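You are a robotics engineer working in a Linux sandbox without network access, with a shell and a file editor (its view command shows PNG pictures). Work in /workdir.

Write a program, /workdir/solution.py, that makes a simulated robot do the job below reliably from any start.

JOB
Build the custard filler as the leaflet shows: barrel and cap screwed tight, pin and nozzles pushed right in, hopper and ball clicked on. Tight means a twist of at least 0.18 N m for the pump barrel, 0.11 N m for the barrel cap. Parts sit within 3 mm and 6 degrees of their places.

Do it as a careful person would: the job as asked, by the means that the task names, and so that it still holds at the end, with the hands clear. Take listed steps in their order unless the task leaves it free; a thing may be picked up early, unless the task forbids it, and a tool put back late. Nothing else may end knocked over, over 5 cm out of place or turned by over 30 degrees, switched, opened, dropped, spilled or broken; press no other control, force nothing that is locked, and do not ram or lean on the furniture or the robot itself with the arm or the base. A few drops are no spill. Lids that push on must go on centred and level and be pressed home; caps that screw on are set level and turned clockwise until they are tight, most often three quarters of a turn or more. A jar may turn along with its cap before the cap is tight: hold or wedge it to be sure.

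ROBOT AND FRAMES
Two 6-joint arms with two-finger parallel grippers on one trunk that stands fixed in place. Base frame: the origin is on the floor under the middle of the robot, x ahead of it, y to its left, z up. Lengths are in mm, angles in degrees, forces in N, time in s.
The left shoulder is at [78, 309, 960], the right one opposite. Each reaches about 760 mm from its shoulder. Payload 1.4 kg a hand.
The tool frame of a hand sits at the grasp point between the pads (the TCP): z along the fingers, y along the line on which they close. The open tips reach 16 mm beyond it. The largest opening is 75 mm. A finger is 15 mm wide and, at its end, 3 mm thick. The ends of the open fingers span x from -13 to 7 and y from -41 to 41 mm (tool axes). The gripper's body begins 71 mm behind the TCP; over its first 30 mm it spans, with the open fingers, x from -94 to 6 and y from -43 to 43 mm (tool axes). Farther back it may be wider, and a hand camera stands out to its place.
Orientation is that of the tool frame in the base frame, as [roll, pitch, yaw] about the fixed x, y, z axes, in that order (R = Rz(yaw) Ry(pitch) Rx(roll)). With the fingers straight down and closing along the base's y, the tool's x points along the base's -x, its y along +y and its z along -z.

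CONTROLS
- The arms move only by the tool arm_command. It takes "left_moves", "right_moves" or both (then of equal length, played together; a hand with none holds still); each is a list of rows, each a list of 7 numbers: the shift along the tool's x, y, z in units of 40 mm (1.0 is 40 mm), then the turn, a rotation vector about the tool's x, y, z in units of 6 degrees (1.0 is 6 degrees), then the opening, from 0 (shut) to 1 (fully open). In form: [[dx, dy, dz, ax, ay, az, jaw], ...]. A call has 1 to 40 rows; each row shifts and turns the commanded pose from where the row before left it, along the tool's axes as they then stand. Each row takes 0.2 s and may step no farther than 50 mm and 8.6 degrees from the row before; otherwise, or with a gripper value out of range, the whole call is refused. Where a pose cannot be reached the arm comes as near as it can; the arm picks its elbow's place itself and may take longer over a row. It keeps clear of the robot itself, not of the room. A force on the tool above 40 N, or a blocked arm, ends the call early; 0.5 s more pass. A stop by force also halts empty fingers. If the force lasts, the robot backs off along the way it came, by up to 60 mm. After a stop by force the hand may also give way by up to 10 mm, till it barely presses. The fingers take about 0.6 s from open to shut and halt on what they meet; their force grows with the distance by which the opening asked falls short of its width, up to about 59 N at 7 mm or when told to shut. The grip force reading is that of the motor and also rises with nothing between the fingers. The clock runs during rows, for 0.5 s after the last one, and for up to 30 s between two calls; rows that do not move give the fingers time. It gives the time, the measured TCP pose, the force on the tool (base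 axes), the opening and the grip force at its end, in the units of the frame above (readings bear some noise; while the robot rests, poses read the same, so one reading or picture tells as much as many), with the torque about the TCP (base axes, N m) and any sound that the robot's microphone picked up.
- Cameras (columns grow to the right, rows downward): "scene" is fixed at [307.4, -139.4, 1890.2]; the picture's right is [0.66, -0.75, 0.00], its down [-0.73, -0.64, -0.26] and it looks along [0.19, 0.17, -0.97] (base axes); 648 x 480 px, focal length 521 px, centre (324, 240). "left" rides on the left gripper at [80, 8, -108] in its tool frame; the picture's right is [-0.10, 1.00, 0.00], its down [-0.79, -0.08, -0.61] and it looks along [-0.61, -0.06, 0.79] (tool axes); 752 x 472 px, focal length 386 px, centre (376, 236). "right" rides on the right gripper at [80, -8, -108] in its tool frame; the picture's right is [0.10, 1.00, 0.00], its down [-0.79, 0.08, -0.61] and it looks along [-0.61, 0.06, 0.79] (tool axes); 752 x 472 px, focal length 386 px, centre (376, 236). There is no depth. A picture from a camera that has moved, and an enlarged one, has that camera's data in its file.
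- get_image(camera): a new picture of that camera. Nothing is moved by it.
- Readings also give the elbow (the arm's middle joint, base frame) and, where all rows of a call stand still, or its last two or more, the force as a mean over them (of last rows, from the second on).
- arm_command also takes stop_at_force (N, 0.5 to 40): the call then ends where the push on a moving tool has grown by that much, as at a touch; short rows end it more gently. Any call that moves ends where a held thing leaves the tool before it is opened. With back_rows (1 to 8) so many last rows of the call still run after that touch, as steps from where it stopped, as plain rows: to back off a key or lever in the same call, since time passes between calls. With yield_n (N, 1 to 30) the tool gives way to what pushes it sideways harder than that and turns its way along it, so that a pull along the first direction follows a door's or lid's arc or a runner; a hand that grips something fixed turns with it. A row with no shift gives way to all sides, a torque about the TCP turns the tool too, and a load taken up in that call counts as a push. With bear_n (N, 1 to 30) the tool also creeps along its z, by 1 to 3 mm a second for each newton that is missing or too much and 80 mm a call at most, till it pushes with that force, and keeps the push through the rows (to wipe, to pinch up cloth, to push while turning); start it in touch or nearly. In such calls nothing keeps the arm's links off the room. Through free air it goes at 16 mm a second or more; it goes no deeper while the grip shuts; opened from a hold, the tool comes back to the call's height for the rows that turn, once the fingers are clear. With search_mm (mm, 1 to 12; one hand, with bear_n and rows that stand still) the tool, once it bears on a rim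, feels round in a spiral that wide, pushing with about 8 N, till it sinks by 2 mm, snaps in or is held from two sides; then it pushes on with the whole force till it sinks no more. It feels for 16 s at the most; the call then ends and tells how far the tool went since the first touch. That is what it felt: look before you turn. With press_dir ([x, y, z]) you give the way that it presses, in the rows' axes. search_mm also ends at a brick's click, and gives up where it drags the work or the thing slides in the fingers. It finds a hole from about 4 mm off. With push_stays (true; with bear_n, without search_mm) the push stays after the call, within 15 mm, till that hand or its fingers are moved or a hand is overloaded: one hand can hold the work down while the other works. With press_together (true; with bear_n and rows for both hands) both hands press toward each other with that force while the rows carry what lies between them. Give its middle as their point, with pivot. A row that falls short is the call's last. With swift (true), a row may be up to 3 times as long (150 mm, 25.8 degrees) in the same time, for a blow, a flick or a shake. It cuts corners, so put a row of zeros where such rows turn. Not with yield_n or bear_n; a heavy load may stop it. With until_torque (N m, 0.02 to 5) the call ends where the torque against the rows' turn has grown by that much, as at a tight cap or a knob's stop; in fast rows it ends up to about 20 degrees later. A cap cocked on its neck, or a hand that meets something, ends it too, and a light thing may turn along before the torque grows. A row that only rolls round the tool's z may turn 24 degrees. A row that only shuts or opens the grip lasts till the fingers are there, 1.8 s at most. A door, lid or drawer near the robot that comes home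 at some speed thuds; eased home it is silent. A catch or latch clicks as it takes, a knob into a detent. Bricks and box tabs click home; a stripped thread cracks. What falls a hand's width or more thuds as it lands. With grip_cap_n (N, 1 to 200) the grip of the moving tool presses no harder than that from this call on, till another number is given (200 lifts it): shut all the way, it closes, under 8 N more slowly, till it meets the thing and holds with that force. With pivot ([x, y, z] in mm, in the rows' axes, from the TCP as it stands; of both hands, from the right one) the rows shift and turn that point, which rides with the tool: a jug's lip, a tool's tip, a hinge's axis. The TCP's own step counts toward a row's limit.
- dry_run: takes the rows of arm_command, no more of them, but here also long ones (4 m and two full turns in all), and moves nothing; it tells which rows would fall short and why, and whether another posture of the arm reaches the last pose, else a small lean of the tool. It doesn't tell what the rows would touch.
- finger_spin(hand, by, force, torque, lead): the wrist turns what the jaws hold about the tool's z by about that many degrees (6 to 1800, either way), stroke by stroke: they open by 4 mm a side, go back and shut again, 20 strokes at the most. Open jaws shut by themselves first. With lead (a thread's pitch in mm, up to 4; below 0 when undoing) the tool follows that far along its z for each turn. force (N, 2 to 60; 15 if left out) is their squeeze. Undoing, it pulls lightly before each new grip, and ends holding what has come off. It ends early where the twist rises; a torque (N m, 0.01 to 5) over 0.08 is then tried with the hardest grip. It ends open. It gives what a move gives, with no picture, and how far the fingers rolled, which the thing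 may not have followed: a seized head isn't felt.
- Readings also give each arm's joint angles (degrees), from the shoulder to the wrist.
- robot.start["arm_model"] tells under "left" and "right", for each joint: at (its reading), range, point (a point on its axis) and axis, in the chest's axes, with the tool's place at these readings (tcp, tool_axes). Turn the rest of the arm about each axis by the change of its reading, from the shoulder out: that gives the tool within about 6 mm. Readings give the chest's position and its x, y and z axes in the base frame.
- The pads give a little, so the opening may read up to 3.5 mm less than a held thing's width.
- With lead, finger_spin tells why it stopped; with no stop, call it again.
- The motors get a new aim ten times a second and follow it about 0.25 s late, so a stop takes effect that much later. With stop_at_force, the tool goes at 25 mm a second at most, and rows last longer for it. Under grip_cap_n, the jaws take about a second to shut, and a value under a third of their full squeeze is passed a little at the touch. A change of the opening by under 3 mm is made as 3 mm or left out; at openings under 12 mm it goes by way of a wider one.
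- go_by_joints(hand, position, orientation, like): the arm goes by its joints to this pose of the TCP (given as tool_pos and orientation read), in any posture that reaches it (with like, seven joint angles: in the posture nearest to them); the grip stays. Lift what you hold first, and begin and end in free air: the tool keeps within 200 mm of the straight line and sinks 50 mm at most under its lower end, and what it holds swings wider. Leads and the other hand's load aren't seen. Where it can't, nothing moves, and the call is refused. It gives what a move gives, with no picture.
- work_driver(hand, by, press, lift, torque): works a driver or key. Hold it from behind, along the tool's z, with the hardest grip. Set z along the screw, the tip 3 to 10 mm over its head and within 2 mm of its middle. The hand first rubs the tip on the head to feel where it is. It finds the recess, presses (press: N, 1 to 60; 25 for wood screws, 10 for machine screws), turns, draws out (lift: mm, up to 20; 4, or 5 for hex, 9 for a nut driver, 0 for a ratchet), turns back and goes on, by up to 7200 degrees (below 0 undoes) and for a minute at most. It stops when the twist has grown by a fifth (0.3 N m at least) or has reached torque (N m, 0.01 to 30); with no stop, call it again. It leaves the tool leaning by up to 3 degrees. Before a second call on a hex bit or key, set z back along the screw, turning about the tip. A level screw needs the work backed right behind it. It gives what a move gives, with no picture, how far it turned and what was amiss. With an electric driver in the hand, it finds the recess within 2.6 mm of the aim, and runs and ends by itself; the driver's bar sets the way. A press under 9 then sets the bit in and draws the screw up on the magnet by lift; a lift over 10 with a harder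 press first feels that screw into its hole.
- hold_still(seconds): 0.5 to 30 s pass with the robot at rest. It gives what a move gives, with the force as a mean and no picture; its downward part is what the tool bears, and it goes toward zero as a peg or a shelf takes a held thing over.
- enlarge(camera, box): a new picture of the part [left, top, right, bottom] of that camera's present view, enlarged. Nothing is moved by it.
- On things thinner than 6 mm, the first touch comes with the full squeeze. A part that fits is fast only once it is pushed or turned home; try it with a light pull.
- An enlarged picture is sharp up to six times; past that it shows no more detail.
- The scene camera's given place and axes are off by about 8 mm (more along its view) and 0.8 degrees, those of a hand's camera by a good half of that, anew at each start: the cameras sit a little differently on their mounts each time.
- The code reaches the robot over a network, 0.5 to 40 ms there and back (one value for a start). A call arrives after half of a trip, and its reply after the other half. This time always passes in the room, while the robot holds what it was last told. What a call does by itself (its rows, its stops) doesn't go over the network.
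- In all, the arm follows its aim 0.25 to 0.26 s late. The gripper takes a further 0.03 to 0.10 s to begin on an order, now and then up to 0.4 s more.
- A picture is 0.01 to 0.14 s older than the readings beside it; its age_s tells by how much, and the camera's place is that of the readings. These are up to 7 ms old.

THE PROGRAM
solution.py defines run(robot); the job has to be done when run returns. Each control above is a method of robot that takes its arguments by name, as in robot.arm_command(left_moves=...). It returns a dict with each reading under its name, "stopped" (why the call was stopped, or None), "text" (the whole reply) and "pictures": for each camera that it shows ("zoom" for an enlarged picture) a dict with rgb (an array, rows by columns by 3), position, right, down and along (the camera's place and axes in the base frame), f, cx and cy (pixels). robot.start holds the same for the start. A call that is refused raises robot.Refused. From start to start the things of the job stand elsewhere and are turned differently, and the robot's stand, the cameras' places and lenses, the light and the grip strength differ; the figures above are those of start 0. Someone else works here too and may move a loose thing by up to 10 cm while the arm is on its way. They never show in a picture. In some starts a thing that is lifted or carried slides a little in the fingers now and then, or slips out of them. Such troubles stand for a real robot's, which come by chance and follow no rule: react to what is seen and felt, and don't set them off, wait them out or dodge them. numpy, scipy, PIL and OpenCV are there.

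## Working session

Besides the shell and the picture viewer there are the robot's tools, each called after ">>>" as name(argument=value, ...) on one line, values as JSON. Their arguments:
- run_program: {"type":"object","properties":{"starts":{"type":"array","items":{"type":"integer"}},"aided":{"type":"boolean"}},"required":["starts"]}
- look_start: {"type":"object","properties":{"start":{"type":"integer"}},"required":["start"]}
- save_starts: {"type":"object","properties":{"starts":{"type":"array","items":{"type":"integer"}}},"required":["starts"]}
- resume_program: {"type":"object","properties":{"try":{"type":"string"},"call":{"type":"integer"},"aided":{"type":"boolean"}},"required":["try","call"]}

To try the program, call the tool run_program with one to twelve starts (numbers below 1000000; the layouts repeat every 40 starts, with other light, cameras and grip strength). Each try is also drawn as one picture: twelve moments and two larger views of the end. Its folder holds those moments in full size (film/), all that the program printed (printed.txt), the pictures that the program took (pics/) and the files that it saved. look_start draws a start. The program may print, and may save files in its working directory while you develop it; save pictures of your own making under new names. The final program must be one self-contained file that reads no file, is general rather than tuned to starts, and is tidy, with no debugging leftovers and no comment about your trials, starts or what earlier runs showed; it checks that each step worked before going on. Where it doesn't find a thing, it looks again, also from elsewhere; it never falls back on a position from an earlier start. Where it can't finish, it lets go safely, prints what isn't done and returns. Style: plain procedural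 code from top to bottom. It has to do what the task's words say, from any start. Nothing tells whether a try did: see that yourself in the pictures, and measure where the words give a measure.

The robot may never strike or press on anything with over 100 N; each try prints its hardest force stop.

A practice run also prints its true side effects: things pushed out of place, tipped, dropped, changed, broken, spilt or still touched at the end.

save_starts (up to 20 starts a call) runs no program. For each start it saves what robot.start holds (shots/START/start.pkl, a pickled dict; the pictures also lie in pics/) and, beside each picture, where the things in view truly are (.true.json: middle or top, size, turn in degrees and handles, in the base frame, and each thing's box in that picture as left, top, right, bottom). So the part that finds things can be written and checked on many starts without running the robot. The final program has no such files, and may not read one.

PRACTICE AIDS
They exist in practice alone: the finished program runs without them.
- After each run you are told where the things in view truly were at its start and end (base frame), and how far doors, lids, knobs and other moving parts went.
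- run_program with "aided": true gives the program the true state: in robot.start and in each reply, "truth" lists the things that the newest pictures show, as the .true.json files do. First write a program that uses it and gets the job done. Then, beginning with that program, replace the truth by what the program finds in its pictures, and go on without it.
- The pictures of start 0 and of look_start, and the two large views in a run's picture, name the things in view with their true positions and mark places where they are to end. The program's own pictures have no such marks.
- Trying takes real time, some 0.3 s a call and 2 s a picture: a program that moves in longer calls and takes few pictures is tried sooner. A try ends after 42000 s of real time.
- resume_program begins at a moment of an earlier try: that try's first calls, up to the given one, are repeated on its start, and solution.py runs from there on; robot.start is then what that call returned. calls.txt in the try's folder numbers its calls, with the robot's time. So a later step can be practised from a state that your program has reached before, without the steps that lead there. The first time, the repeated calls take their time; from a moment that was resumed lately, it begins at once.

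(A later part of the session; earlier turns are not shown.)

```bash
cd /workdir/dev; cat src/a_geometry.py src/b_kit.py
```

```text
"""Builds the custard filler of the leaflet.

The hand cameras find each part by laying a model's edges on the picture. The same fit, with the part in the
fingers and its seat in one view, steers it in, and afterwards tells whether it is home.

Lengths are in mm, angles in degrees, forces in N and torques in N m. Poses are 4 x 4 matrices. The body's frame
has its origin on the board under the post, x toward the pump, y away from the nozzles and z up.
"""
import heapq
import itertools

import cv2
import numpy as np
from scipy.optimize import least_squares
from scipy.spatial import ConvexHull
from scipy.spatial.transform import Rotation


class Trouble(Exception):
    """Something did not go as planned."""


# ---------------------------------------------------------------- poses

X, Y, Z = np.eye(3)


def pose(rotation, position):
    result = np.zeros(np.broadcast_shapes(np.shape(rotation)[:-2], np.shape(position)[:-1]) + (4, 4))
    result[..., :3, :3], result[..., :3, 3], result[..., 3, 3] = rotation, position, 1
    return result


def shift(position):
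    return pose(np.eye(3), position)


def turn(axis, angle=1.0):
    """A turn about an axis through the origin; a list of angles gives a list of poses."""
    return pose(Rotation.from_rotvec(np.multiply.outer(angle, axis), degrees=True).as_matrix(), np.zeros(3))


def inverse(frame):
    back = np.swapaxes(frame[..., :3, :3], -1, -2)
    return pose(back, -(back @ frame[..., :3, 3:])[..., 0])


def carried(frame, points):
    """The points of a frame, given in the frame that holds it."""
    return np.asarray(points, float) @ frame[:3, :3].T + frame[:3, 3]


def twist(numbers):
    """The pose of a shift and a rotation vector."""
    return shift(numbers[:3]) @ turn(numbers[3:6])


def untwist(frame):
    return np.concatenate([frame[..., :3, 3], Rotation.from_matrix(frame[..., :3, :3]).as_rotvec(degrees=True)], -1)


def pointing(heading, tilt):
    """The tool with its fingers tilted from straight down toward a heading, the camera behind them."""
    return turn(Z, heading) @ turn(Y, 180 - tilt)


def length(vector):
    return np.linalg.norm(vector, axis=-1)


# ---------------------------------------------------------------- shapes: lists of convex or turned solids

def hull(corners, sharp=True):
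    """A convex solid with flat faces. One that is not sharp shows only the edges that lie on its silhouette."""
    corners = np.array(corners, float)
    skin = ConvexHull(corners)
    joins = sorted((*sorted(np.delete(face, k)), i, j) for i, face in enumerate(skin.simplices)
                   for k, j in enumerate(skin.neighbors[i])
                   if j > i and skin.equations[i, :3] @ skin.equations[j, :3] < (0.97 if sharp else 0.9999))
    edges, faces = corners[np.array(joins)[:, :2]], skin.equations[np.array(joins)[:, 2:]]
    return dict(frame=np.eye(4), planes=np.unique(skin.equations.round(5), axis=0), middle=corners.mean(0), opaque=True,
                radius=length(corners - corners.mean(0)).max(), **(dict(lines=edges) if sharp else dict(folds=(edges, faces))))


def box(x0, x1, y0, y1, z0, z1):
    return hull([[x, y, z] for x in (x0, x1) for y in (y0, y1) for z in (z0, z1)])


def rounded(x, y, z, radius):
    """Points round a level rectangle from -x to x and from -y to y, with rounded corners."""
    angles = np.radians([0, 30, 60, 90])
    corner = np.c_[x - radius * (1 - np.cos(angles)), y - radius * (1 - np.sin(angles)), z + 0 * angles]
    return np.vstack([corner, corner[::-1] * [-1, 1, 1], corner * [-1, -1, 1], corner[::-1] * [1, -1, 1]])


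def lathe(profile, frame=np.eye(4), opaque=True):
    """A solid turned about z from (radius, height) corners; a third entry marks a corner that shows no edge."""
    profile = np.array([(*corner, 0)[:3] for corner in profile], float)
    section = np.vstack([profile[:, :2] + nudge for nudge in ([0, 0], [-0.01, 0], [0, 0.01])])
    section[section[:, 0] <= 0, 0] = -50
    low, high = profile[:, 1].min(), profile[:, 1].max()
    return dict(frame=frame, profile=profile, section=ConvexHull(section).equations, middle=Z * (low + high) / 2,
                radius=np.hypot(profile[:, 0].max(), (high - low) / 2), opaque=opaque)


def tube(outer, inner, low, high, frame=np.eye(4), opaque=True):
    return lathe([(inner, low), (outer, low), (outer, high), (inner, high), (inner, low, 1)], frame, opaque)


def sphere(radius, height):
    """A sphere whose middle lies on z, with a flat foot at the origin."""
    angles = np.linspace(-np.arcsin(height / radius), np.pi / 2, 12)
    return dict(lathe([(radius * np.cos(a), height + radius * np.sin(a), 1) for a in angles]), sphere=(radius, height))


def hoop(radius, wire, height):
    """A level ring of round wire; wire is the wire's radius."""
    return dict(tube(radius + wire, radius - wire, height - wire, height + wire, opaque=False), hoop=(radius, wire, height))


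def placed(shape, frame):
    return [{**solid, 'frame': frame @ solid['frame']} for solid in shape]


def distance(shape, points, far=60):
    """About how far the points lie outside a shape, up to far; below zero inside it."""
    flat = points.reshape(-1, 3)
    result = np.full(len(flat), float(far))
    for solid in shape:
        offset = flat - carried(solid['frame'], solid['middle'])
        near = np.flatnonzero(np.einsum('ij,ij->i', offset, offset) < (solid['radius'] + far) ** 2)
        local = carried(np.linalg.inv(solid['frame']), flat[near])
        if 'planes' in solid:
            outside = local @ solid['planes'][:, :3].T + solid['planes'][:, 3]
        else:
            outside = np.c_[length(local[:, :2]), local[:, 2]] @ solid['section'][:, :2].T + solid['section'][:, 2]
        result[near] = np.minimum(result[near], outside.max(1))
    return result.reshape(points.shape[:-1])


def outline(shape, eye, step):
    """Points along the edges of a shape as seen from eye, and the directions of those edges."""
    points, directions = [np.zeros((0, 3))], [np.zeros((0, 3))]
    for solid in shape:
        frame, lines = solid['frame'], list(solid.get('lines', []))
        local, circles = carried(np.linalg.inv(frame), eye), []
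        if 'folds' in solid:
            edges, faces = solid['folds']
            lines.extend(edges[np.prod(faces @ [*local, 1], 1) < 0])
        elif 'sphere' in solid:
            radius, height = solid['sphere']
            sight = local - height * Z
            frame = frame @ pose(Rotation.align_vectors([sight], [Z])[0].as_matrix(), height * Z)
            circles = [(radius * np.sqrt(1 - min(1, radius ** 2 / (sight @ sight))), radius ** 2 / length(sight))]
        elif 'hoop' in solid:
            radius, wire, height = solid['hoop']
            spin = turn(Z, np.linspace(0, 360, int(2 * np.pi * radius / step) + 4)[1:])
            middles, along = radius * spin[:, :3, 0] + height * Z, spin[:, :3, 1]
            across = np.cross(along, local - middles)
            points += [carried(frame, middles + side * across / length(across)[:, None]) for side in (wire, -wire)]
            directions += [along @ frame[:3, :3].T] * 2
        elif 'profile' in solid:
            circles = [(radius, height) for radius, height, smooth in solid['profile'] if radius > 0 and not smooth]
            for (r0, z0, _), (r1, z1, _) in zip(solid['profile'], solid['profile'][1:]):
                graze = (r0 + (r1 - r0) / (z1 - z0) * (local[2] - z0)) / length(local[:2]) if z1 > z0 + 0.3 else 1
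                if abs(graze) < 1:
                    for angle in np.arctan2(local[1], local[0]) + np.array([1, -1]) * np.arccos(graze):
                        lines.append([[r * np.cos(angle), r * np.sin(angle), z] for r, z in ((r0, z0), (r1, z1))])
        for radius, height in circles:
            angles = np.linspace(0, 2 * np.pi, int(2 * np.pi * radius / step) + 4)[1:]
            cos, sin = np.cos(angles), np.sin(angles)
            points.append(carried(frame, np.c_[radius * cos, radius * sin, height + 0 * cos]))
            directions.append(np.c_[-sin, cos, 0 * cos] @ frame[:3, :3].T)
        for line in lines:
            start, end = carried(frame, line)
            count = max(1, int(length(end - start) / step))
            points.append(start + np.outer((np.arange(count) + 0.5) / count, end - start))
            directions.append(np.tile((end - start) / length(end - start), (count, 1)))
    return np.vstack(points), np.vstack(directions)


def hidden(shape, points, eye, slack):
    """Which points a shape hides from eye, when it is shrunk by slack (or grown, if that is below zero)."""
    result = np.zeros(len(points), bool)
    span = length(eye - points)
    rays = (points - eye) / span[:, None]
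    for solid in shape:
        middle = carried(solid['frame'], solid['middle']) - eye
        near = np.flatnonzero(middle @ middle - (rays @ middle) ** 2 < (solid['radius'] + 3) ** 2)
        if not solid['opaque'] or not len(near):
            continue
        back = np.linalg.inv(solid['frame'])
        p = carried(back, points[near])
        v = carried(back, eye) - p
        with np.errstate(divide='ignore', invalid='ignore'):
            if 'planes' in solid:
                speed = v @ solid['planes'][:, :3].T
                t = -(p @ solid['planes'][:, :3].T + solid['planes'][:, 3] + slack) / speed
                result[near] |= np.where(speed < 0, t, 0).max(1).clip(0) < np.where(speed >= 0, t, 1).min(1).clip(None, 1)
                continue
            first = max(6 * slack, 0) / span[near]
            for (r0, z0, _), (r1, z1, _) in zip(solid['profile'], solid['profile'][1:]):
                if z0 == z1:
                    t = (z0 - p[:, 2]) / v[:, 2]
                    r = length(p[:, :2] + t[:, None] * v[:, :2])
                    result[near] |= (t > first) & (t < 1) & (r >= min(r0, r1)) & (r < max(r0, r1) - slack)
                    continue
                k = (r1 - r0) / (z1 - z0)
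                r = r0 + k * (p[:, 2] - z0) - slack * np.sign(z1 - z0) * np.hypot(1, k)
                a = v[:, 0] ** 2 + v[:, 1] ** 2 - (k * v[:, 2]) ** 2
                b = p[:, 0] * v[:, 0] + p[:, 1] * v[:, 1] - r * k * v[:, 2]
                root = np.sqrt(b * b - a * (p[:, 0] ** 2 + p[:, 1] ** 2 - r * r))
                for t in ((-b - root) / a, (-b + root) / a):
                    z = p[:, 2] + t * v[:, 2]
                    result[near] |= (t > first) & (t < 1) & (z > min(z0, z1)) & (z < max(z0, z1))
    return result


# ---------------------------------------------------------------- the kit

ALONG_Y = turn(X, -90)
INLET, PUMP = -80, 70
BODY = [
    box(-119.4, 124.4, -129.3, 39.2, 2.2, 11.6), box(-109.6, 103.9, -31, 31, 11.6, 61.5),
    *[lathe([(16.9, 61.5), (16.9, 79.5, 1), (15.6, 82), (11.9, 82), (11.9, 70, 1), (0, 70)], shift([x, 0, 0]))
      for x in (INLET, PUMP)],
    *[lathe([(0, -31), (8.9, -31, 1), (8.9, -56), (11.2, -56), (11.2, -31)], shift([x, 0, 43.6]) @ ALONG_Y)
      for x in (35, 85)],
    box(-11.8, 11.8, -15.7, 15.7, 61.5, 185.6), box(-15, -11.8, -15.7, 15.7, 170.6, 206),
    box(-11.8, 11.8, -15.7, -8.7, 185.6, 206), box(-11.8, 11.8, 8.7, 15.7, 185.6, 206),
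    lathe([(5, -15.7)], shift([0, 0, 194]) @ ALONG_Y),
    *[box(20, 100, y - 1.4, y + 1.4, 11.6, 16.6) for y in (-123.7, -60.5)],
    *[box(x - 1.5, x + 1.5, -121.2, -63, 11.6, 16.6) for x in (6.5, 113.5)]]

# Upright parts have their origin in the middle of their foot, the handle in its hole, and the pin and the nozzles
# in the shoulder that seats, with y along the way in. rest: the origin's height over the board. axis: what the part
# is round about. colour: the logarithms of red / green, blue / green and brightness, each against the board's wood.
KIT = {
    'hopper': dict(rest=0, axis=Z, colour=(-0.08, 0.08, 0.0), shape=[
        lathe([(0, 0), (21.9, 0), (21.9, 32, 1)]),
        lathe([(0, 32), (21.9, 32, 1), (52.4, 82.7, 1), (52.4, 108.8), (49, 108.8), (49, 83, 1), (0, 83)])]),
    'lid': dict(rest=0, axis=Z, colour=(-0.75, 0.25, 0.0), shape=[
        lathe([(0, 7), (54, 7), (54, 10.4), (0, 10.4)]), lathe([(0, 10.4), (50, 10.4, 1), (0, 12)]),
        lathe([(0, 11.6), (9.9, 11.6), (12, 27.9), (10.3, 30), (0, 30)])]),
    'tray': dict(rest=0, axis=None, colour=(-0.12, 0.22, -1.1), shape=[
        dict(hull(np.vstack([rounded(50 - k, 28.1 - k, z, 5.7 - k) for k, z in ((2.3, 0), (0, 2.3), (0, 15.8), (2.2, 18))]), False),
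             lines=np.roll(rounded(47.6, 26.3, 18, 3), 1, 0).reshape(4, 4, 3)[:, :2])]),
    'handle': dict(rest=16, axis=None, colour=(-0.11, 0.18, -0.2), shape=[
        box(-10.7, 127.8, -7.6, 7.6, -7.67, 7.67),
        lathe([(3.9, 7.7), (3.9, 21.7, 1), (2.5, 24), (0, 24)], shift([118.2, 0, 0])),
        *[lathe([(5, y)], ALONG_Y) for y in (-7.6, 7.6)]]),
    'cap': dict(rest=0, axis=Z, colour=(-0.11, 0.2, -0.9), shape=[
        lathe([(0, 0.2), (27.65, 0.2), (27.65, 18), (6.9, 18), (6.9, 12, 1), (0, 12)])]),
    'ball': dict(rest=0, axis=Z, colour=(0.8, 0.15, -0.9), shape=[sphere(16.5, 15)]),
    'ring': dict(rest=7, axis=Z, colour=(-0.6, -0.25, -0.5), shape=[
        lathe([(18, 0.4), (24, 0.4), (24, 7.35), (23.45, 8), (18.6, 8), (18, 7.35, 1), (18, 0.4, 1)])]),
    'collar': dict(rest=0, axis=Z, colour=(0.05, -0.75, -0.2), shape=[
        lathe([(6.65, 0.4), (13, 0.2), (13, 13.2), (12.45, 14), (7.6, 14), (6.65, 12.7), (6.65, 0.4, 1)])]),
    'cone': dict(rest=0, axis=Z, colour=(-0.38, 0.68, -0.8), shape=[
        lathe([(0, 0), (8.5, 0), (10, 2, 1), (10, 6), (0, 6)]), lathe([(5.95, 6), (5.95, 23, 1), (5.1, 25), (0, 25)])]),
    'pin': dict(rest=20, axis=Y, colour=(0.09, -0.58, -0.3), shape=[
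        lathe([(0, -16), (7.87, -16), (8.8, -14.85), (8.8, -0.2), (0, -0.2)], ALONG_Y),
        lathe([(3.98, 0), (3.98, 36.6), (1.5, 42), (0, 42)], ALONG_Y)]),
    'nozzle': dict(rest=20, axis=Y, colour=(-0.13, 0.2, 0.15), shape=[
        lathe([(0, -18.1), (5.9, -18.1), (9.8, -14), (9.8, 0), (0, 0)], ALONG_Y),
        lathe([(7, 0), (7, 22.5), (0, 22.5)], ALONG_Y),
        lathe([(0, -60.6), (2, -60.6), (3.05, -56.3), (3.05, -18.1)], ALONG_Y)]),
    'piston': dict(rest=0, axis=Z, colour=(-0.11, 0.2, 0.0), shape=[
        lathe([(0, 0.1), (16.5, 0.1), (16.5, 13.9), (0, 13.9)]),
        lathe([(6, 13.9), (6, 70.6, 1), (5.15, 73), (0, 73)])]),
    'spring': dict(rest=0, axis=Z, colour=(-0.1, 0.18, -0.1), shape=[
        hoop(14.8, 1.2, 1.2), hoop(14.8, 1.2, 28.8), lathe([(0, 2), (15.8, 2, 1), (15.8, 28, 1), (0, 28)], opaque=False)]),
    'barrel': dict(rest=0, axis=Z, colour=(-0.1, 0.15, -0.1), shape=[tube(22, 19.2, 0.2, 75, opaque=False)]),
}


def kind(name):
    return KIT[name.split()[0]]


def filling(shape, low, high, count):
    """Points spread evenly over where the distance from a shape lies between low and high."""
    edges = outline(shape, np.array([300.0, 200, 100]), 3)[0]
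    points = np.random.default_rng(0).uniform(edges.min(0) - max(high, 0), edges.max(0) + max(high, 0), (6000, 3))
    gap = distance(shape, points)
    return points[(gap > low) & (gap < high)][:count]


def grounded(part, at):
    """A pose of a part, raised or lowered until it just touches the level z = 0."""
    return shift(-carried(at, part['edges'])[:, 2].min() * Z) @ at


# The tilts about x in which a part may lie after a fall.
FALLS = dict(hopper=(70,), handle=(0, 90, -90), ring=(0,), collar=(90,), cone=(103,), pin=(-7,), nozzle=(0,),
             piston=(100,), spring=(90,), barrel=(90,))

for key, part in KIT.items():
    part['inside'], part['around'] = filling(part['shape'], -99, -0.5, 24), filling(part['shape'], 6, 12, 24)
    part['skin'], part['edges'] = filling(part['shape'], -2, 0, 60), outline(part['shape'], 500 * X, 1)[0]
    part['middle'], part['foot'] = part['skin'].mean(0), grounded(part, np.eye(4))
    part['lies'] = [shift(part['rest'] * Z)] + [grounded(part, turn(X, tilt)) for tilt in FALLS.get(key, ())]
```

```bash
cd /workdir/dev; cat src/c_vision.py src/d_arm.py
```

```text
# ---------------------------------------------------------------- fitting shapes to pictures
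# A picture carries its camera's pose in the base frame, and the shape of the hand that hides some of it.

def project(picture, points):
    local = carried(inverse(picture['pose']), points)
    scale = picture['f'] / np.maximum(local[..., 2:], 1e-3)
    return local[..., :2] * scale + [picture['cx'] - 0.5, picture['cy'] - 0.5]


def in_view(picture, points, blockers):
    pixels, eye = project(picture, points), picture['pose'][:3, 3]
    seen = ((pixels > 3) & (pixels < np.array(picture['rgb'].shape[1::-1]) - 4)).all(1)
    seen[seen] = ~hidden(picture['hand'], points[seen], eye, -1.2)
    seen[seen] = ~hidden(blockers, points[seen], eye, 0.25)
    return seen


def visible_edges(picture, shape, blockers, spacing):
    """Points on the shape's edges that the picture should show, their pixels and the edges' normals there."""
    eye = picture['pose'][:3, 3]
    away = length(carried(shape[0]['frame'], shape[0]['middle']) - eye)
    points, directions = outline(shape, eye, spacing * max(away, 80) / picture['f'])
    seen = in_view(picture, points, shape + blockers)
    pixels = project(picture, points[seen])
    along = project(picture, points[seen] + 0.1 * directions[seen]) - pixels
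    return points[seen], pixels, along[:, ::-1] * [-1, 1] / (length(along)[:, None] + 1e-9)


def gradients(picture):
    if 'gradients' not in picture:
        smooth = cv2.GaussianBlur(np.sqrt(picture['rgb'].astype('f4') + 20) * 24, (0, 0), 0.9)
        picture['gradients'] = [cv2.Sobel(smooth, cv2.CV_32F, k, 1 - k, scale=1 / 8) for k in (1, 0)]
        picture['grain'] = max(1.0, 2.5 * float(np.median(length(picture['gradients'][0][::4, ::4]))))
    return picture['gradients']


def edge_maps(picture, blur):
    """How much each pixel looks like an edge, for eight directions of its normal."""
    if 'maps' not in picture:
        gx, gy = gradients(picture)
        xx, xy, yy = (cv2.GaussianBlur(np.einsum('ijk,ijk->ij', a, b), (0, 0), 0.7)
                      for a, b in ((gx, gx), (gx, gy), (gy, gy)))
        across = [np.sqrt(np.maximum(0, cos * cos * xx + 2 * cos * sin * xy + sin * sin * yy))
                  for angle in np.arange(8) * np.pi / 8 for cos, sin in [np.float32([np.cos(angle), np.sin(angle)])]]
        picture['maps'] = {0: [np.maximum(0, across[k] - 1.5 * across[k - 4]) / (across[k] + 2 * picture['grain'])
                               for k in range(8)]}
    maps = picture['maps']
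    if blur not in maps:
        maps[blur] = np.stack([cv2.GaussianBlur(m, (0, 0), blur) - cv2.blur(m, (int(8 * blur + 9) | 1,) * 2)
                               for m in maps[0]])
    return maps[blur]


def edge_score(picture, pixels, normals, blur):
    """How well edge points lie on the picture's edges; the points run along the last axis but one."""
    maps = edge_maps(picture, blur)
    way = np.rint(np.arctan2(normals[..., 1], normals[..., 0]) * 8 / np.pi).astype(int) % 8
    at = np.rint(pixels.clip(0, np.array(maps.shape[:0:-1]) - 1)).astype(int)
    return maps[way, at[..., 1], at[..., 0]].sum(-1) * blur


def match(picture, pixels, normals, sigma):
    """For each edge point: how far along its normal the picture's edge lies, and how sure that is (0 to 1)."""
    gx, gy = gradients(picture)
    steps = np.arange(-int(3 * sigma + 2.5), int(3 * sigma + 2.5) + 1)
    nx, ny, along, across = normals[:, :1], normals[:, 1:], 0, 0
    for side in (-1.5, 0, 1.5):
        x, y = np.float32(pixels[:, :1] + steps * nx + side * ny), np.float32(pixels[:, 1:] + steps * ny - side * nx)
        a, b = cv2.remap(gx, x, y, cv2.INTER_CUBIC), cv2.remap(gy, x, y, cv2.INTER_CUBIC)
        across = across + (a * nx[..., None] + b * ny[..., None]) / 3
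        along = along + (a * ny[..., None] - b * nx[..., None]) / 3
    before, here, after = (length(across)[:, k:len(steps) - 2 + k] for k in range(3))
    peak = (here > before) & (here >= after)
    offset = steps[1:-1] + np.where(peak, 0.5 * (before - after) / np.minimum(before - 2 * here + after, -1e-6), 0)
    strength = np.maximum(0, here - 1.5 * length(along)[:, 1:-1]) ** 2 / (here ** 2 + (1.5 * picture['grain']) ** 2)
    weight = peak * strength * np.sqrt(here / (here.max(1)[:, None] + 1e-6)) * np.exp(-0.5 * (offset / sigma) ** 2)
    total = weight.sum(1)
    return (weight * offset).sum(1) / (total + 1e-9), total / (total + 0.15)


def fit(pictures, shape, guess, frame, spread, blockers=()):
    """Moves a shape from a guessed pose until its edges lie on those of the pictures.

    spread tells how far off the guess may be: shifts along the axes of frame, then turns about them.
    Gives the pose and the share of its edges that were found.
    """
    spread = np.array(spread, float)

    def moved(x):
        return frame @ twist(x * spread) @ inverse(frame)

    def linearise(x, spacing):
        views, now = [], moved(x)
        nudges = [moved(x + 0.01 * unit) @ inverse(now) for unit in np.eye(6)]
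        for picture in pictures:
            points, pixels, normals = visible_edges(picture, placed(shape, now @ guess), list(blockers), spacing)
            if len(points):
                slopes = np.stack([project(picture, carried(nudge, points)) - pixels for nudge in nudges], 2) / 0.01
                views.append((picture, pixels, normals, slopes))
        return views

    rng, x = np.random.default_rng(0), np.zeros(6)
    views = linearise(x, 5)
    total = sum(len(view[1]) for view in views)
    if total < 10:
        return guess, 0.0
    metric = sum(np.einsum('iak,ial->kl', view[3], view[3]) for view in views) / total
    size = np.sqrt(np.trace(metric))
    views = [(picture, *(array[keep] for array in arrays)) for picture, *arrays in views
             for keep in [rng.random(len(arrays[0])) < 300 / total]]

    def best(trials, blur, count):
        score = sum(edge_score(picture, pixels + (trials @ slopes.reshape(-1, 6).T).reshape(len(trials), -1, 2),
                               normals, blur) for picture, pixels, normals, slopes in views)
        return trials[np.argsort(0.0015 * (trials ** 2).sum(1) - score / min(total, 300))[:count]]

    trials = rng.normal(size=(int(np.clip(120 * size, 500, 4000)), 6)) * 1.3 * (spread > 0)
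    for blur in [b for b in (6, 3, 3, 1.5, 1.5, 1.5) if b <= max(1.5, size / 2.5)]:
        trials = best(trials, blur, 25)
        scatter = np.linalg.cholesky(np.linalg.inv(metric * 6 / blur ** 2 + 3 * np.eye(6)))
        trials = np.vstack([trials, np.repeat(trials, 20, 0) + rng.normal(size=(500, 6)) @ scatter.T * (spread > 0)])
    x, quality = best(trials, 1.5, 1)[0], 0.0
    for sigma in (2.5, 1.5, 1.0, 1.0):
        stiffness, pull, weights = np.eye(6), -x, []
        for picture, pixels, normals, slopes in linearise(x, 5):
            offset, weight = match(picture, pixels, normals, sigma)
            rows = np.einsum('ia,iak->ik', normals, slopes)
            stiffness = stiffness + 0.4 * rows.T @ (rows * weight[:, None])
            pull = pull + 0.4 * rows.T @ (weight * offset)
            weights.extend(weight)
        x, quality = x + np.linalg.solve(stiffness, pull), sum(weights) / (len(weights) + 5)
    return twist(untwist(moved(x) @ guess)), quality


def peaks(places, scores, apart, count):
    """The indices of the best places that lie some way apart."""
    found, scores = [], scores.copy()
    while len(found) < count and scores.max(initial=0) > 0:
        found.append(scores.argmax())
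        scores[length(places - places[found[-1]]) < apart] = 0
    return found


def colours(picture, points):
    """The logarithms of red / green, blue / green and brightness where the picture shows the points."""
    if 'colours' not in picture:
        red, green, blue = np.log(cv2.GaussianBlur(picture['rgb'].astype('f4'), (0, 0), 1.2) + 12).transpose(2, 0, 1)
        picture['colours'] = np.dstack([red - green, blue - green, green])
    at = np.rint(project(picture, points).clip(0, np.array(picture['rgb'].shape[1::-1]) - 1)).astype(int)
    return picture['colours'][at[..., 1], at[..., 0]]


# ---------------------------------------------------------------- the robot and the room

SIDE, OTHER = {'left': 1, 'right': -1}, {'left': 'right', 'right': 'left'}
LOWEST, HIGHEST = np.array([[-148, -88, 20, -88, 2, -118], [173, 118, 175, 88, 178, 118]])
FOREARM, CROOK = np.hypot(245, 60), np.degrees(np.arctan2(60, 245))
STIFFNESS = np.radians([80, 80, 80, 10, 10, 10])  # N m for each degree that a joint is short of its aim
FRICTION_LAG = np.array([0.27, 0.8, 0.8, 0.6, 0.4, 0.45])
STRAIN = 172  # an aim much farther than this from the tool counts as a blocked arm
BACKLASH = np.array([0.17, 0, 0, 0, 0.12, 0])
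HOME = np.array([-20, -8, 100, 80, 90, 0.0])
STAND = [box(-90, 190, -420, 420, 825, 895), lathe([(0, 895), (30, 895), (30, 1900), (0, 1900)], shift([-20, 0, 0]))]

KNUCKLE = [(7.9, 0, -13), (7.9, 6.4, -13), (-29.5, 0, -12), (-29.5, 3, -13)]
HEEL = [(8.7, 0, -56), (8.7, 24, -56), (-39, 0, -27), (-39, 24, -56)]
FINGER = [KNUCKLE + [(7.2, 0, 15.5), (7.2, 2.2, 14.2), (-4.7, 0, 16.5), (-4, 2.2, 15.5)],
          KNUCKLE + HEEL + [(8.7, 18, -42.6)], HEEL + [(-94, 0, -43), (-94, 0, -56), (-94, 24, -56)]]
FINGERS = {side: [hull(np.array(piece) * [1, side, 1]) for piece in FINGER] for side in (1, -1)}
PALM = box(-95, 9, -62, 62, -101, -55)
FINGER_POINTS = np.unique(np.vstack([outline(FINGERS[1][:1], Z, 8)[0], outline(FINGERS[1][1:], Z, 22)[0],
                                     *FINGER]).round(), axis=0)
HAND_BALLS = np.array([(x, y, -83, 14) for x in range(-82, 0, 19) for y in (-31, -10, 10, 31)]
                      + [(-44, 0, -120, 44), (-44, 0, -166, 44), (85, 0, -114, 26), (55, 0, -128, 16), (25, 0, -138, 16)])
FINGER_EDGES = [[(7.22, 2.11, 14.13), (7.88, 6.34, -12.82), (8.67, 17.89, -42.58)],
                [(-4.7, -0.11, 16.44), (-16.85, -0.15, 2.89), (-28.4, 0.45, -11.04), (-38.96, 0.57, -26.72)],
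                [(7.22, 2.11, 14.13), (6.76, 0, 15.3), (-4.7, -0.11, 16.44)]]

# What the program knows. world: the poses of the body and the board, of the loose parts, and (in the body's frame)
# of the fitted ones. arms: each arm's aim, readings and calibration, and what it holds.
controls = None
world = {}
arms = {}


def links(hand, joints):
    """The frames that the six joints carry, and last the tool's; the joints' axes are in joint_axes."""
    joints = np.asarray(joints, float) - [0, 0, 90, 0, 90, 0]
    origins = [(60, 300 * SIDE[hand], 960), (20, 0, 0), (0, 0, 264), (245, 0, 60), (74, 0, 0), (0, 0, 0)]
    frames = [np.eye(4)]
    for k, (origin, axis) in enumerate(zip(origins, joint_axes(hand))):
        frames.append(frames[-1] @ shift(origin) @ turn(axis, joints[..., k]))
    return frames[1:] + [frames[-1] @ shift([166.3, 0, -44]) @ turn(Y, 90)]


def joint_axes(hand):
    return [-SIDE[hand] * Z, Y, Y, Y, SIDE[hand] * Z, -SIDE[hand] * X]


def joints_for(hand, tool):
    """The joint angles for a pose of the tool; out of reach, the elbow comes out straight."""
    side = SIDE[hand]
    x, y, z, position = np.moveaxis(tool[..., :3, :], -1, 0)
    wrist = position - 166.3 * z - 44 * x - [60, 300 * side, 960]
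    heading = np.arctan2(wrist[..., 1], wrist[..., 0])
    ahead = np.stack([np.cos(heading), np.sin(heading), 0 * heading], -1)
    pitch = np.arctan2((z * ahead).sum(-1), z[..., 2]) % (2 * np.pi)
    yaw = np.arcsin(np.cross(ahead, z)[..., 2].clip(-1, 1))
    out, up = length(wrist[..., :2]) - 20 - 74 * np.sin(pitch), wrist[..., 2] - 74 * np.cos(pitch)
    elbow = np.arccos(((out ** 2 + up ** 2 - 264 ** 2 - FOREARM ** 2) / (2 * 264 * FOREARM)).clip(-1, 1))
    shoulder = np.arctan2(out, up) - np.arctan2(FOREARM * np.sin(elbow), 264 + FOREARM * np.cos(elbow))
    top = np.sin(pitch)[..., None] * Z - np.cos(pitch)[..., None] * ahead
    roll = np.arctan2((top * y).sum(-1), -(top * x).sum(-1))
    angles = [-side * heading, shoulder, elbow, pitch - shoulder - elbow, side * yaw, -side * roll]
    return np.degrees(np.stack(angles, -1)) + [0, 0, CROOK, -CROOK, 90, 0]


def room_in_joints(joints):
    """How far the joints are from their limits."""
    return np.minimum(joints - LOWEST, HIGHEST - joints).min(-1)


def tool_of(hand):
    return links(hand, arms[hand]['joints'] + arms[hand]['offsets'])[-1]


def hand_shape(gap):
    return [PALM] + [solid for side in (1, -1) for solid in placed(FINGERS[side], shift([0, side * gap / 2, 0]))]


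def arm_balls(frames):
    """The middles and radii of balls that cover the forearm, the wrist and the hand without its fingers."""
    balls = [(2, (245 * k / 6, 0, 60 * k / 6, 42)) for k in range(7)] + [(3, (35, 0, 50, 40)), (3, (74, 0, 62, 40))]
    balls += [(6, ball) for ball in HAND_BALLS]
    middles = np.stack([frames[k][..., :3, :] @ [*ball[:3], 1] for k, ball in balls], -2)
    return middles, np.array([ball[3] for _, ball in balls])


def arm_shape(hand):
    """The shape of a forearm and its hand as they stand."""
    frames = links(hand, arms[hand]['joints'] + arms[hand]['offsets'])
    balls = [placed([sphere(radius, radius)], shift(middle - radius * Z))[0] for middle, radius in zip(*arm_balls(frames))]
    return balls + placed(hand_shape(arms[hand]['gap']), frames[6])


def things(without=()):
    """The shape of the body and of all parts that stand about or are fitted."""
    poses = {**world['loose'], **{name: world['body'] @ seat for name, seat in world['fitted'].items()}}
    shape = [] if 'body' in without else placed(BODY, world['body'])
    return shape + [solid for name, at in poses.items() if name not in without
                    for solid in placed(kind(name)['shape'], at)]


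def clearance(hand, joints, gap, shape, load=np.zeros((0, 3)), touch=False):
    """For each posture: how far the arm, and a load (points in the tool's frame), keep from a shape and the room.

    Fingertips that are to touch something only count when they go into it.
    """
    frames = links(hand, joints)
    fingers = FINGER_POINTS + [0, gap / 2, 0]
    local, (middles, radii) = np.vstack([fingers, fingers * [1, -1, 1], load]), arm_balls(frames)
    points = np.hstack([middles, local @ frames[6][:, :3, :3].transpose(0, 2, 1) + frames[6][:, None, :3, 3]])
    other_arm = arms[OTHER[hand]]['stays'] or [box(-100, 300, *np.sort(-SIDE[hand] * np.array([220, 460])), 915, 1350)]
    on_board = carried(inverse(world['board']), points)
    leaflet = np.maximum(180 + 0.3 * on_board[..., 2] - on_board[..., 1], on_board[..., 2] - 300)
    gaps = np.minimum.reduce([distance(shape + world['unseen'] + STAND, points, 80), on_board[..., 2], leaflet,
                              distance(other_arm, points, 100) - 20])
    tips = np.r_[0 * radii, local[:, 2] >= 0] * touch
    return (gaps + tips * (18 + 3 * gaps) - np.r_[radii, np.zeros(len(local))]).min(1)


# ---------------------------------------------------------------- moving
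# The joints are springs with friction. Each move therefore aims a little past its goal, by the lag that the joint
# last showed in that direction, and a push is made by aiming as far past the contact as the force takes.

def note(reply):
    """Takes in the readings of a reply."""
    world['snaps'] += 'snap' in str(reply.get('heard'))
    for hand, arm in arms.items():
        rotation = Rotation.from_euler('xyz', reply[hand + '_orientation'], degrees=True).as_matrix()
        angles = np.delete(reply[hand + '_joint angles'], 2)
        # The pose reading is finer than the angle readings, except where the elbow is almost straight.
        errors = untwist(inverse(links(hand, angles + np.eye(7, 6))[-1]) @ pose(rotation, reply[hand + '_tool_pos']))
        errors *= [0.4, 0.4, 0.4, 1, 1, 1]
        slopes = errors[6] - errors[:6]
        arm['read'] = angles + np.linalg.solve(slopes @ slopes.T + np.eye(6), slopes @ errors[6])
        arm['joints'] = np.clip(arm.get('joints', arm['read']), arm['read'] - BACKLASH, arm['read'] + BACKLASH)
        arm['gap'] = reply[hand + '_finger_gap']
        arm['force'] = np.array(reply.get(hand + '_mean force') or reply[hand + '_force'])
        arm['torque'] = np.array(reply[hand + '_ft_torque'])
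    return reply


def set_aim(hand, joints):
    """Goes to a posture close by with the absolute command, after which the arm's aim is known exactly."""
    tool = links(hand, joints)[-1]
    angles = Rotation.from_matrix(tool[:3, :3]).as_euler('xyz', degrees=True)
    note(controls.go_by_joints(hand=hand, position=tool[:3, 3].tolist(), orientation=angles.tolist()))
    arms[hand].update(aim=np.array(joints), aim_known=True, rested=False)


def on_aim(hand):
    """In free air: whether the arm follows its aim as it should."""
    return arms[hand]['aim_known'] and np.abs(arms[hand]['aim'] - arms[hand]['read']).max() < 3.5


def play(hand, aims, **options):
    """Runs through the aims (joint angles), a row for each. Gives the last reply."""
    arm, path = arms[hand], [arms[hand]['aim']]
    arm['rested'] = False
    for aim in np.clip(aims, LOWEST - 5 * np.eye(6)[2], HIGHEST):
        step = untwist(inverse(links(hand, path[-1])[-1]) @ links(hand, aim)[-1])
        path.extend(np.linspace(path[-1], aim, int(max(length(step[:3]) / 44, length(step[3:]) / 7.8)) + 2)[1:])
    tools = links(hand, path)[-1]
    rows = np.c_[untwist(inverse(tools[:-1]) @ tools[1:]) / [40, 40, 40, 6, 6, 6], [arm['jaw'] / 75] * (len(path) - 1)]
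    for first in range(0, len(rows), 40):
        reply = note(controls.arm_command(**{hand + '_moves': rows[first:first + 40].tolist()}, **options))
        if reply['stopped']:
            for either in arms.values():  # a stop drops the aims of both arms
                either.update(aim=either['read'], aim_known=False)
            return reply
        arm['aim_known'] &= 'out of reach' not in reply['text']
    arm['aim'] = path[-1]
    return reply


def resting(hand):
    """The aim that leaves each joint where it is, in the middle of what its friction holds."""
    return arms[hand]['read'] + (arms[hand]['lag'][0] - arms[hand]['lag'][1]) / 2


def relax(hand):
    """Takes any push off."""
    arm = arms[hand]
    play(hand, np.linspace(arm['aim'], resting(hand), 8 if np.abs(arm['aim'] - arm['read']).max() > 5 else 2)[1:])


def open_jaw(hand, opening):
    if arms[hand]['held']:
        relax(hand)
    arms[hand].update(jaw=min(opening, 75), held=None)
    play(hand, [arms[hand]['aim']])


def shut_jaw(hand, force):
    arms[hand]['jaw'] = 0
    play(hand, [resting(hand)] * 3, grip_cap_n=force)


def follow(hand, path, **options):
    """Moves along true postures, leading each joint by its lag."""
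    arm = arms[hand]
    path = np.vstack([arm['joints'], path - arm['offsets']])
    steps, moving = np.diff(path, axis=0), np.abs(path - path[0]).max(0) > 0.12
    ways = np.where(np.abs(steps) > 0.01, np.sign(steps), np.sign(path[-1] - path[0]))
    aims = path[1:] + ways * (np.where(ways > 0, *arm['lag']) + BACKLASH)
    reply = play(hand, np.where(moving, [*aims, aims[-1]], resting(hand)), **options)
    return reply, ways[-1] * (np.abs(path[-1] - path[0]) > 0.6)


def glide(hand, goal, speed=60, learn=False, **options):
    """Moves the tool in a straight line. In free air it can learn the joints' lag on the way."""
    arm, start = arms[hand], tool_of(hand)
    step = untwist(inverse(start) @ goal)
    count = int(max(length(step[:3]), 4 * length(step[3:])) / (0.2 * speed)) + 1
    tools = np.array([start @ twist(step * k / count) for k in range(1, count + 1)])
    reply, ways = follow(hand, joints_for(hand, tools), **options)
    log('    glide', (joints_for(hand, goal) - joints_for(hand, start)).round(1), 'err', (joints_for(hand, goal) - arm['joints'] - arm['offsets']).round(2), 'aim-read', (arm['aim'] - arm['read']).round(2), 'L' * learn)  #dev
    if learn and on_aim(hand):
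        lag = np.clip((arm['aim'] - arm['read']) * ways, -1, 2.5)
        arm['lag'] += 0.5 * np.array([ways > 0, ways < 0]) * (lag - arm['lag'])
    return reply


def settle(hand, goal, way=-Z):
    """Comes to rest at a pose after a short run-up in every joint, ready to go on along way."""
    if not on_aim(hand):
        log('RESYNC', (arms[hand]['aim'] - arms[hand]['read']).round(1))  #dev
        set_aim(hand, arms[hand]['read'])
    joints = joints_for(hand, goal)
    run_up = joints - joints_for(hand, shift(-12 * way) @ goal)
    run_up = np.where(run_up < -0.02, -1, 1) * np.maximum(np.abs(run_up), [0.45, 0.8, 0.8, 0.8, 0.8, 0.8])
    follow(hand, np.linspace(arms[hand]['joints'] + arms[hand]['offsets'], joints - run_up, 3)[1:])
    glide(hand, goal, 35, learn=True)


def descend(hand, goal):
    """Comes down to a pose. On the last bit the joints already bear on their friction, and follow one to one."""
    arm = arms[hand]
    glide(hand, shift(5 * Z) @ goal, 40)
    play(hand, [arm['aim'] + joints_for(hand, goal) - arm['joints'] - arm['offsets']] * 2)


def levers(hand, point):
    """How far a point of the hand moves for a degree of each joint, and about which axes it turns."""
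    frames = links(hand, arms[hand]['joints'] + arms[hand]['offsets'])
    axes = np.array([frame[:3, :3] @ axis for frame, axis in zip(frames, joint_axes(hand))])
    return np.radians(np.cross(axes, point - np.array(frames[:6])[:, :3, 3])), axes


def trim(hand, point, target):
    """Sets the wrist so that the shoulder alone will bring a point of the tool down onto a target.

    Joints at rest stay stuck, which makes this finer than a move of the whole arm.
    """
    arm, extra = arms[hand], np.zeros(6)
    for count in range(7):
        here = carried(tool_of(hand), point)
        moves, needed = levers(hand, here)[0], np.zeros(6)
        needed[[1, 3, 4]] = np.linalg.solve(moves[[1, 3, 4]].T, target - here)
        misses = length(moves[:, :2]) * np.abs(needed) * [0, 0, 0, 1, 1, 0]
        log('    trim', (needed * length(moves[:, :2]))[3:5].round(2), (here - target)[2].round(1))  #dev
        if misses.max() < 0.5 + 0.1 * count:
            return
        if count == 0:
            ways = np.where(needed < 0, -1, 1)
            lags = np.where(ways > 0, *arm['lag']) + BACKLASH
        extra += 0.5 * needed * (count > 0) * (misses > 0.45)
        goal = arm['joints'] + needed + extra
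        aims = [goal - ways * (lags + 0.8)] * 2 + [goal + ways * lags] * 2
        play(hand, np.where(misses > 0.45, aims, resting(hand)))


def push(hand, tool, point, forces, **options):
    """Aims at a pose of the tool, and past it by what it takes to push at a point with each force in turn."""
    arm, joints = arms[hand], joints_for(hand, tool)
    ways = np.clip(20 * (joints_for(hand, shift(forces[0] / length(forces[0])) @ tool) - joints), -1, 1)
    bends = np.asarray(forces) @ np.degrees(levers(hand, point)[0]).T / 1000 / STIFFNESS
    return play(hand, joints - arm['offsets'] + ways * np.where(ways > 0, *arm['lag']) + bends, **options)


def backward(tool):
    """The level direction from the fingers toward the camera's side."""
    direction = (tool[:3, 0] - tool[:3, 2]) * [1, 1, 0]
    return direction / length(direction)


def load_of(hand):
    arm = arms[hand]
    return carried(arm['grip'], kind(arm['held'])['skin']) if arm['held'] else np.zeros((0, 3))


def route(hand, goal):
    """Postures that lead to a goal posture clear of everything, going up and over where need be.

    A load is kept over the board as far as that can be done.
    """
    arm, shape, load = arms[hand], things(), load_of(hand)
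    nodes = [arm['joints'] + arm['offsets'], goal]
    ends = links(hand, nodes)[-1]
    end_room = clearance(hand, nodes, arm['gap'], shape, load)
    cruise = world['board'][2, 3] + 125 + length(load).max(initial=20).clip(None, 70)  # over the tallest loose part
    for tool, posture in zip(ends, list(nodes)):
        inward = ([60, 300 * SIDE[hand], 0] - tool[:3, 3]) * [1, 1, 0]
        for up in (0, 40, 90, 150, 220):
            for aside in (0 * Z, 0.12 * inward, 0.3 * inward, -0.3 * inward, 60 * backward(tool),
                          (45 + up / 2) * SIDE[hand] * Y)[up == 0:]:
                nodes.append(np.clip(joints_for(hand, shift(up * Z + aside) @ tool), LOWEST + 3, HIGHEST - 3))
        nodes.append(np.r_[posture[0], HOME[1:]])
    tools, gaps = links(hand, nodes)[-1], {}
    overboard = np.maximum(0, -110 - carried(inverse(world['board']), tools[:, :3, 3])[:, 1]) * bool(arm['held'])

    def span(a, b):
        return length(tools[a, :3, 3] - tools[b, :3, 3]) + 2 * np.abs(nodes[a] - nodes[b]).max()

    def free(a, b, widening, climb):
        """Whether the way climbs enough from both ends, and is clear by a margin that widens with the distance from them."""
        joints = np.linspace(nodes[a], nodes[b], int(span(a, b) / 18) + 2)
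        points = links(hand, joints)[-1][:, :3, 3]
        offsets = points[:, None] - ends[:, :3, 3]
        if any(points[:, 2] < np.minimum(cruise, (ends[:, 2, 3] - 15 + climb * length(offsets[..., :2])).min(1))):
            return False
        if (a, b) not in gaps:
            gaps[a, b] = clearance(hand, joints, arm['gap'], shape, load)
        return all(gaps[a, b] >= np.minimum(26, (end_room - 2 + widening * length(offsets)).min(1)))

    for demands in ((0.15, 0.6), (0.06, 0.6), (0.06, 0.25), (0, 0.25)):
        queue, reached = [(0, 0, [0])], set()
        while queue:
            _, so_far, way = heapq.heappop(queue)
            if way[-1] in reached or (way[1:] and not free(*sorted(way[-2:]), *demands)):
                continue
            if way[-1] == 1:
                return [nodes[k] for k in way]
            reached.add(way[-1])
            for k in set(range(len(nodes))) - reached:
                cost = so_far + span(way[-1], k) + 30 + 8 * overboard[k] * (k != 1)
                heapq.heappush(queue, (cost + 1.5 * span(k, 1), cost, way + [k]))
    raise Trouble('there is no free way for the %s arm' % hand)


def travel(hand, goal):
    """Goes to a pose of the tool, or to a posture, by a free way. The other arm goes home first, unless it has to stay."""
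    arm, other = arms[hand], arms[OTHER[hand]]
    if not other['home'] and not other['stays']:
        travel(OTHER[hand], HOME)
    if not on_aim(hand):
        log('RESYNC', (arm['aim'] - arm['read']).round(1))  #dev
        set_aim(hand, arm['read'])
    posture = goal if goal is HOME else joints_for(hand, goal)
    if room_in_joints(posture) < -2:
        raise Trouble('the %s arm cannot reach where it has to go' % hand)
    stops, path = route(hand, posture), []
    for a, b in zip(stops, stops[1:]):
        step = untwist(inverse(links(hand, a)[-1]) @ links(hand, b)[-1])
        count = int(max(length(step[:3]) / 30, length(step[3:]) / 5.5, np.abs(b - a).max() / 7)) + 2
        share = np.arange(1, count + 1) / count
        path.extend(a + np.outer(share - np.sin(2 * np.pi * share) / 10, b - a))
    arm['home'] = False
    reply, _ = follow(hand, np.array(path))
    if reply['stopped']:
        raise Trouble('the %s arm %s' % (hand, reply['stopped']))
    arm['home'] = goal is HOME
```

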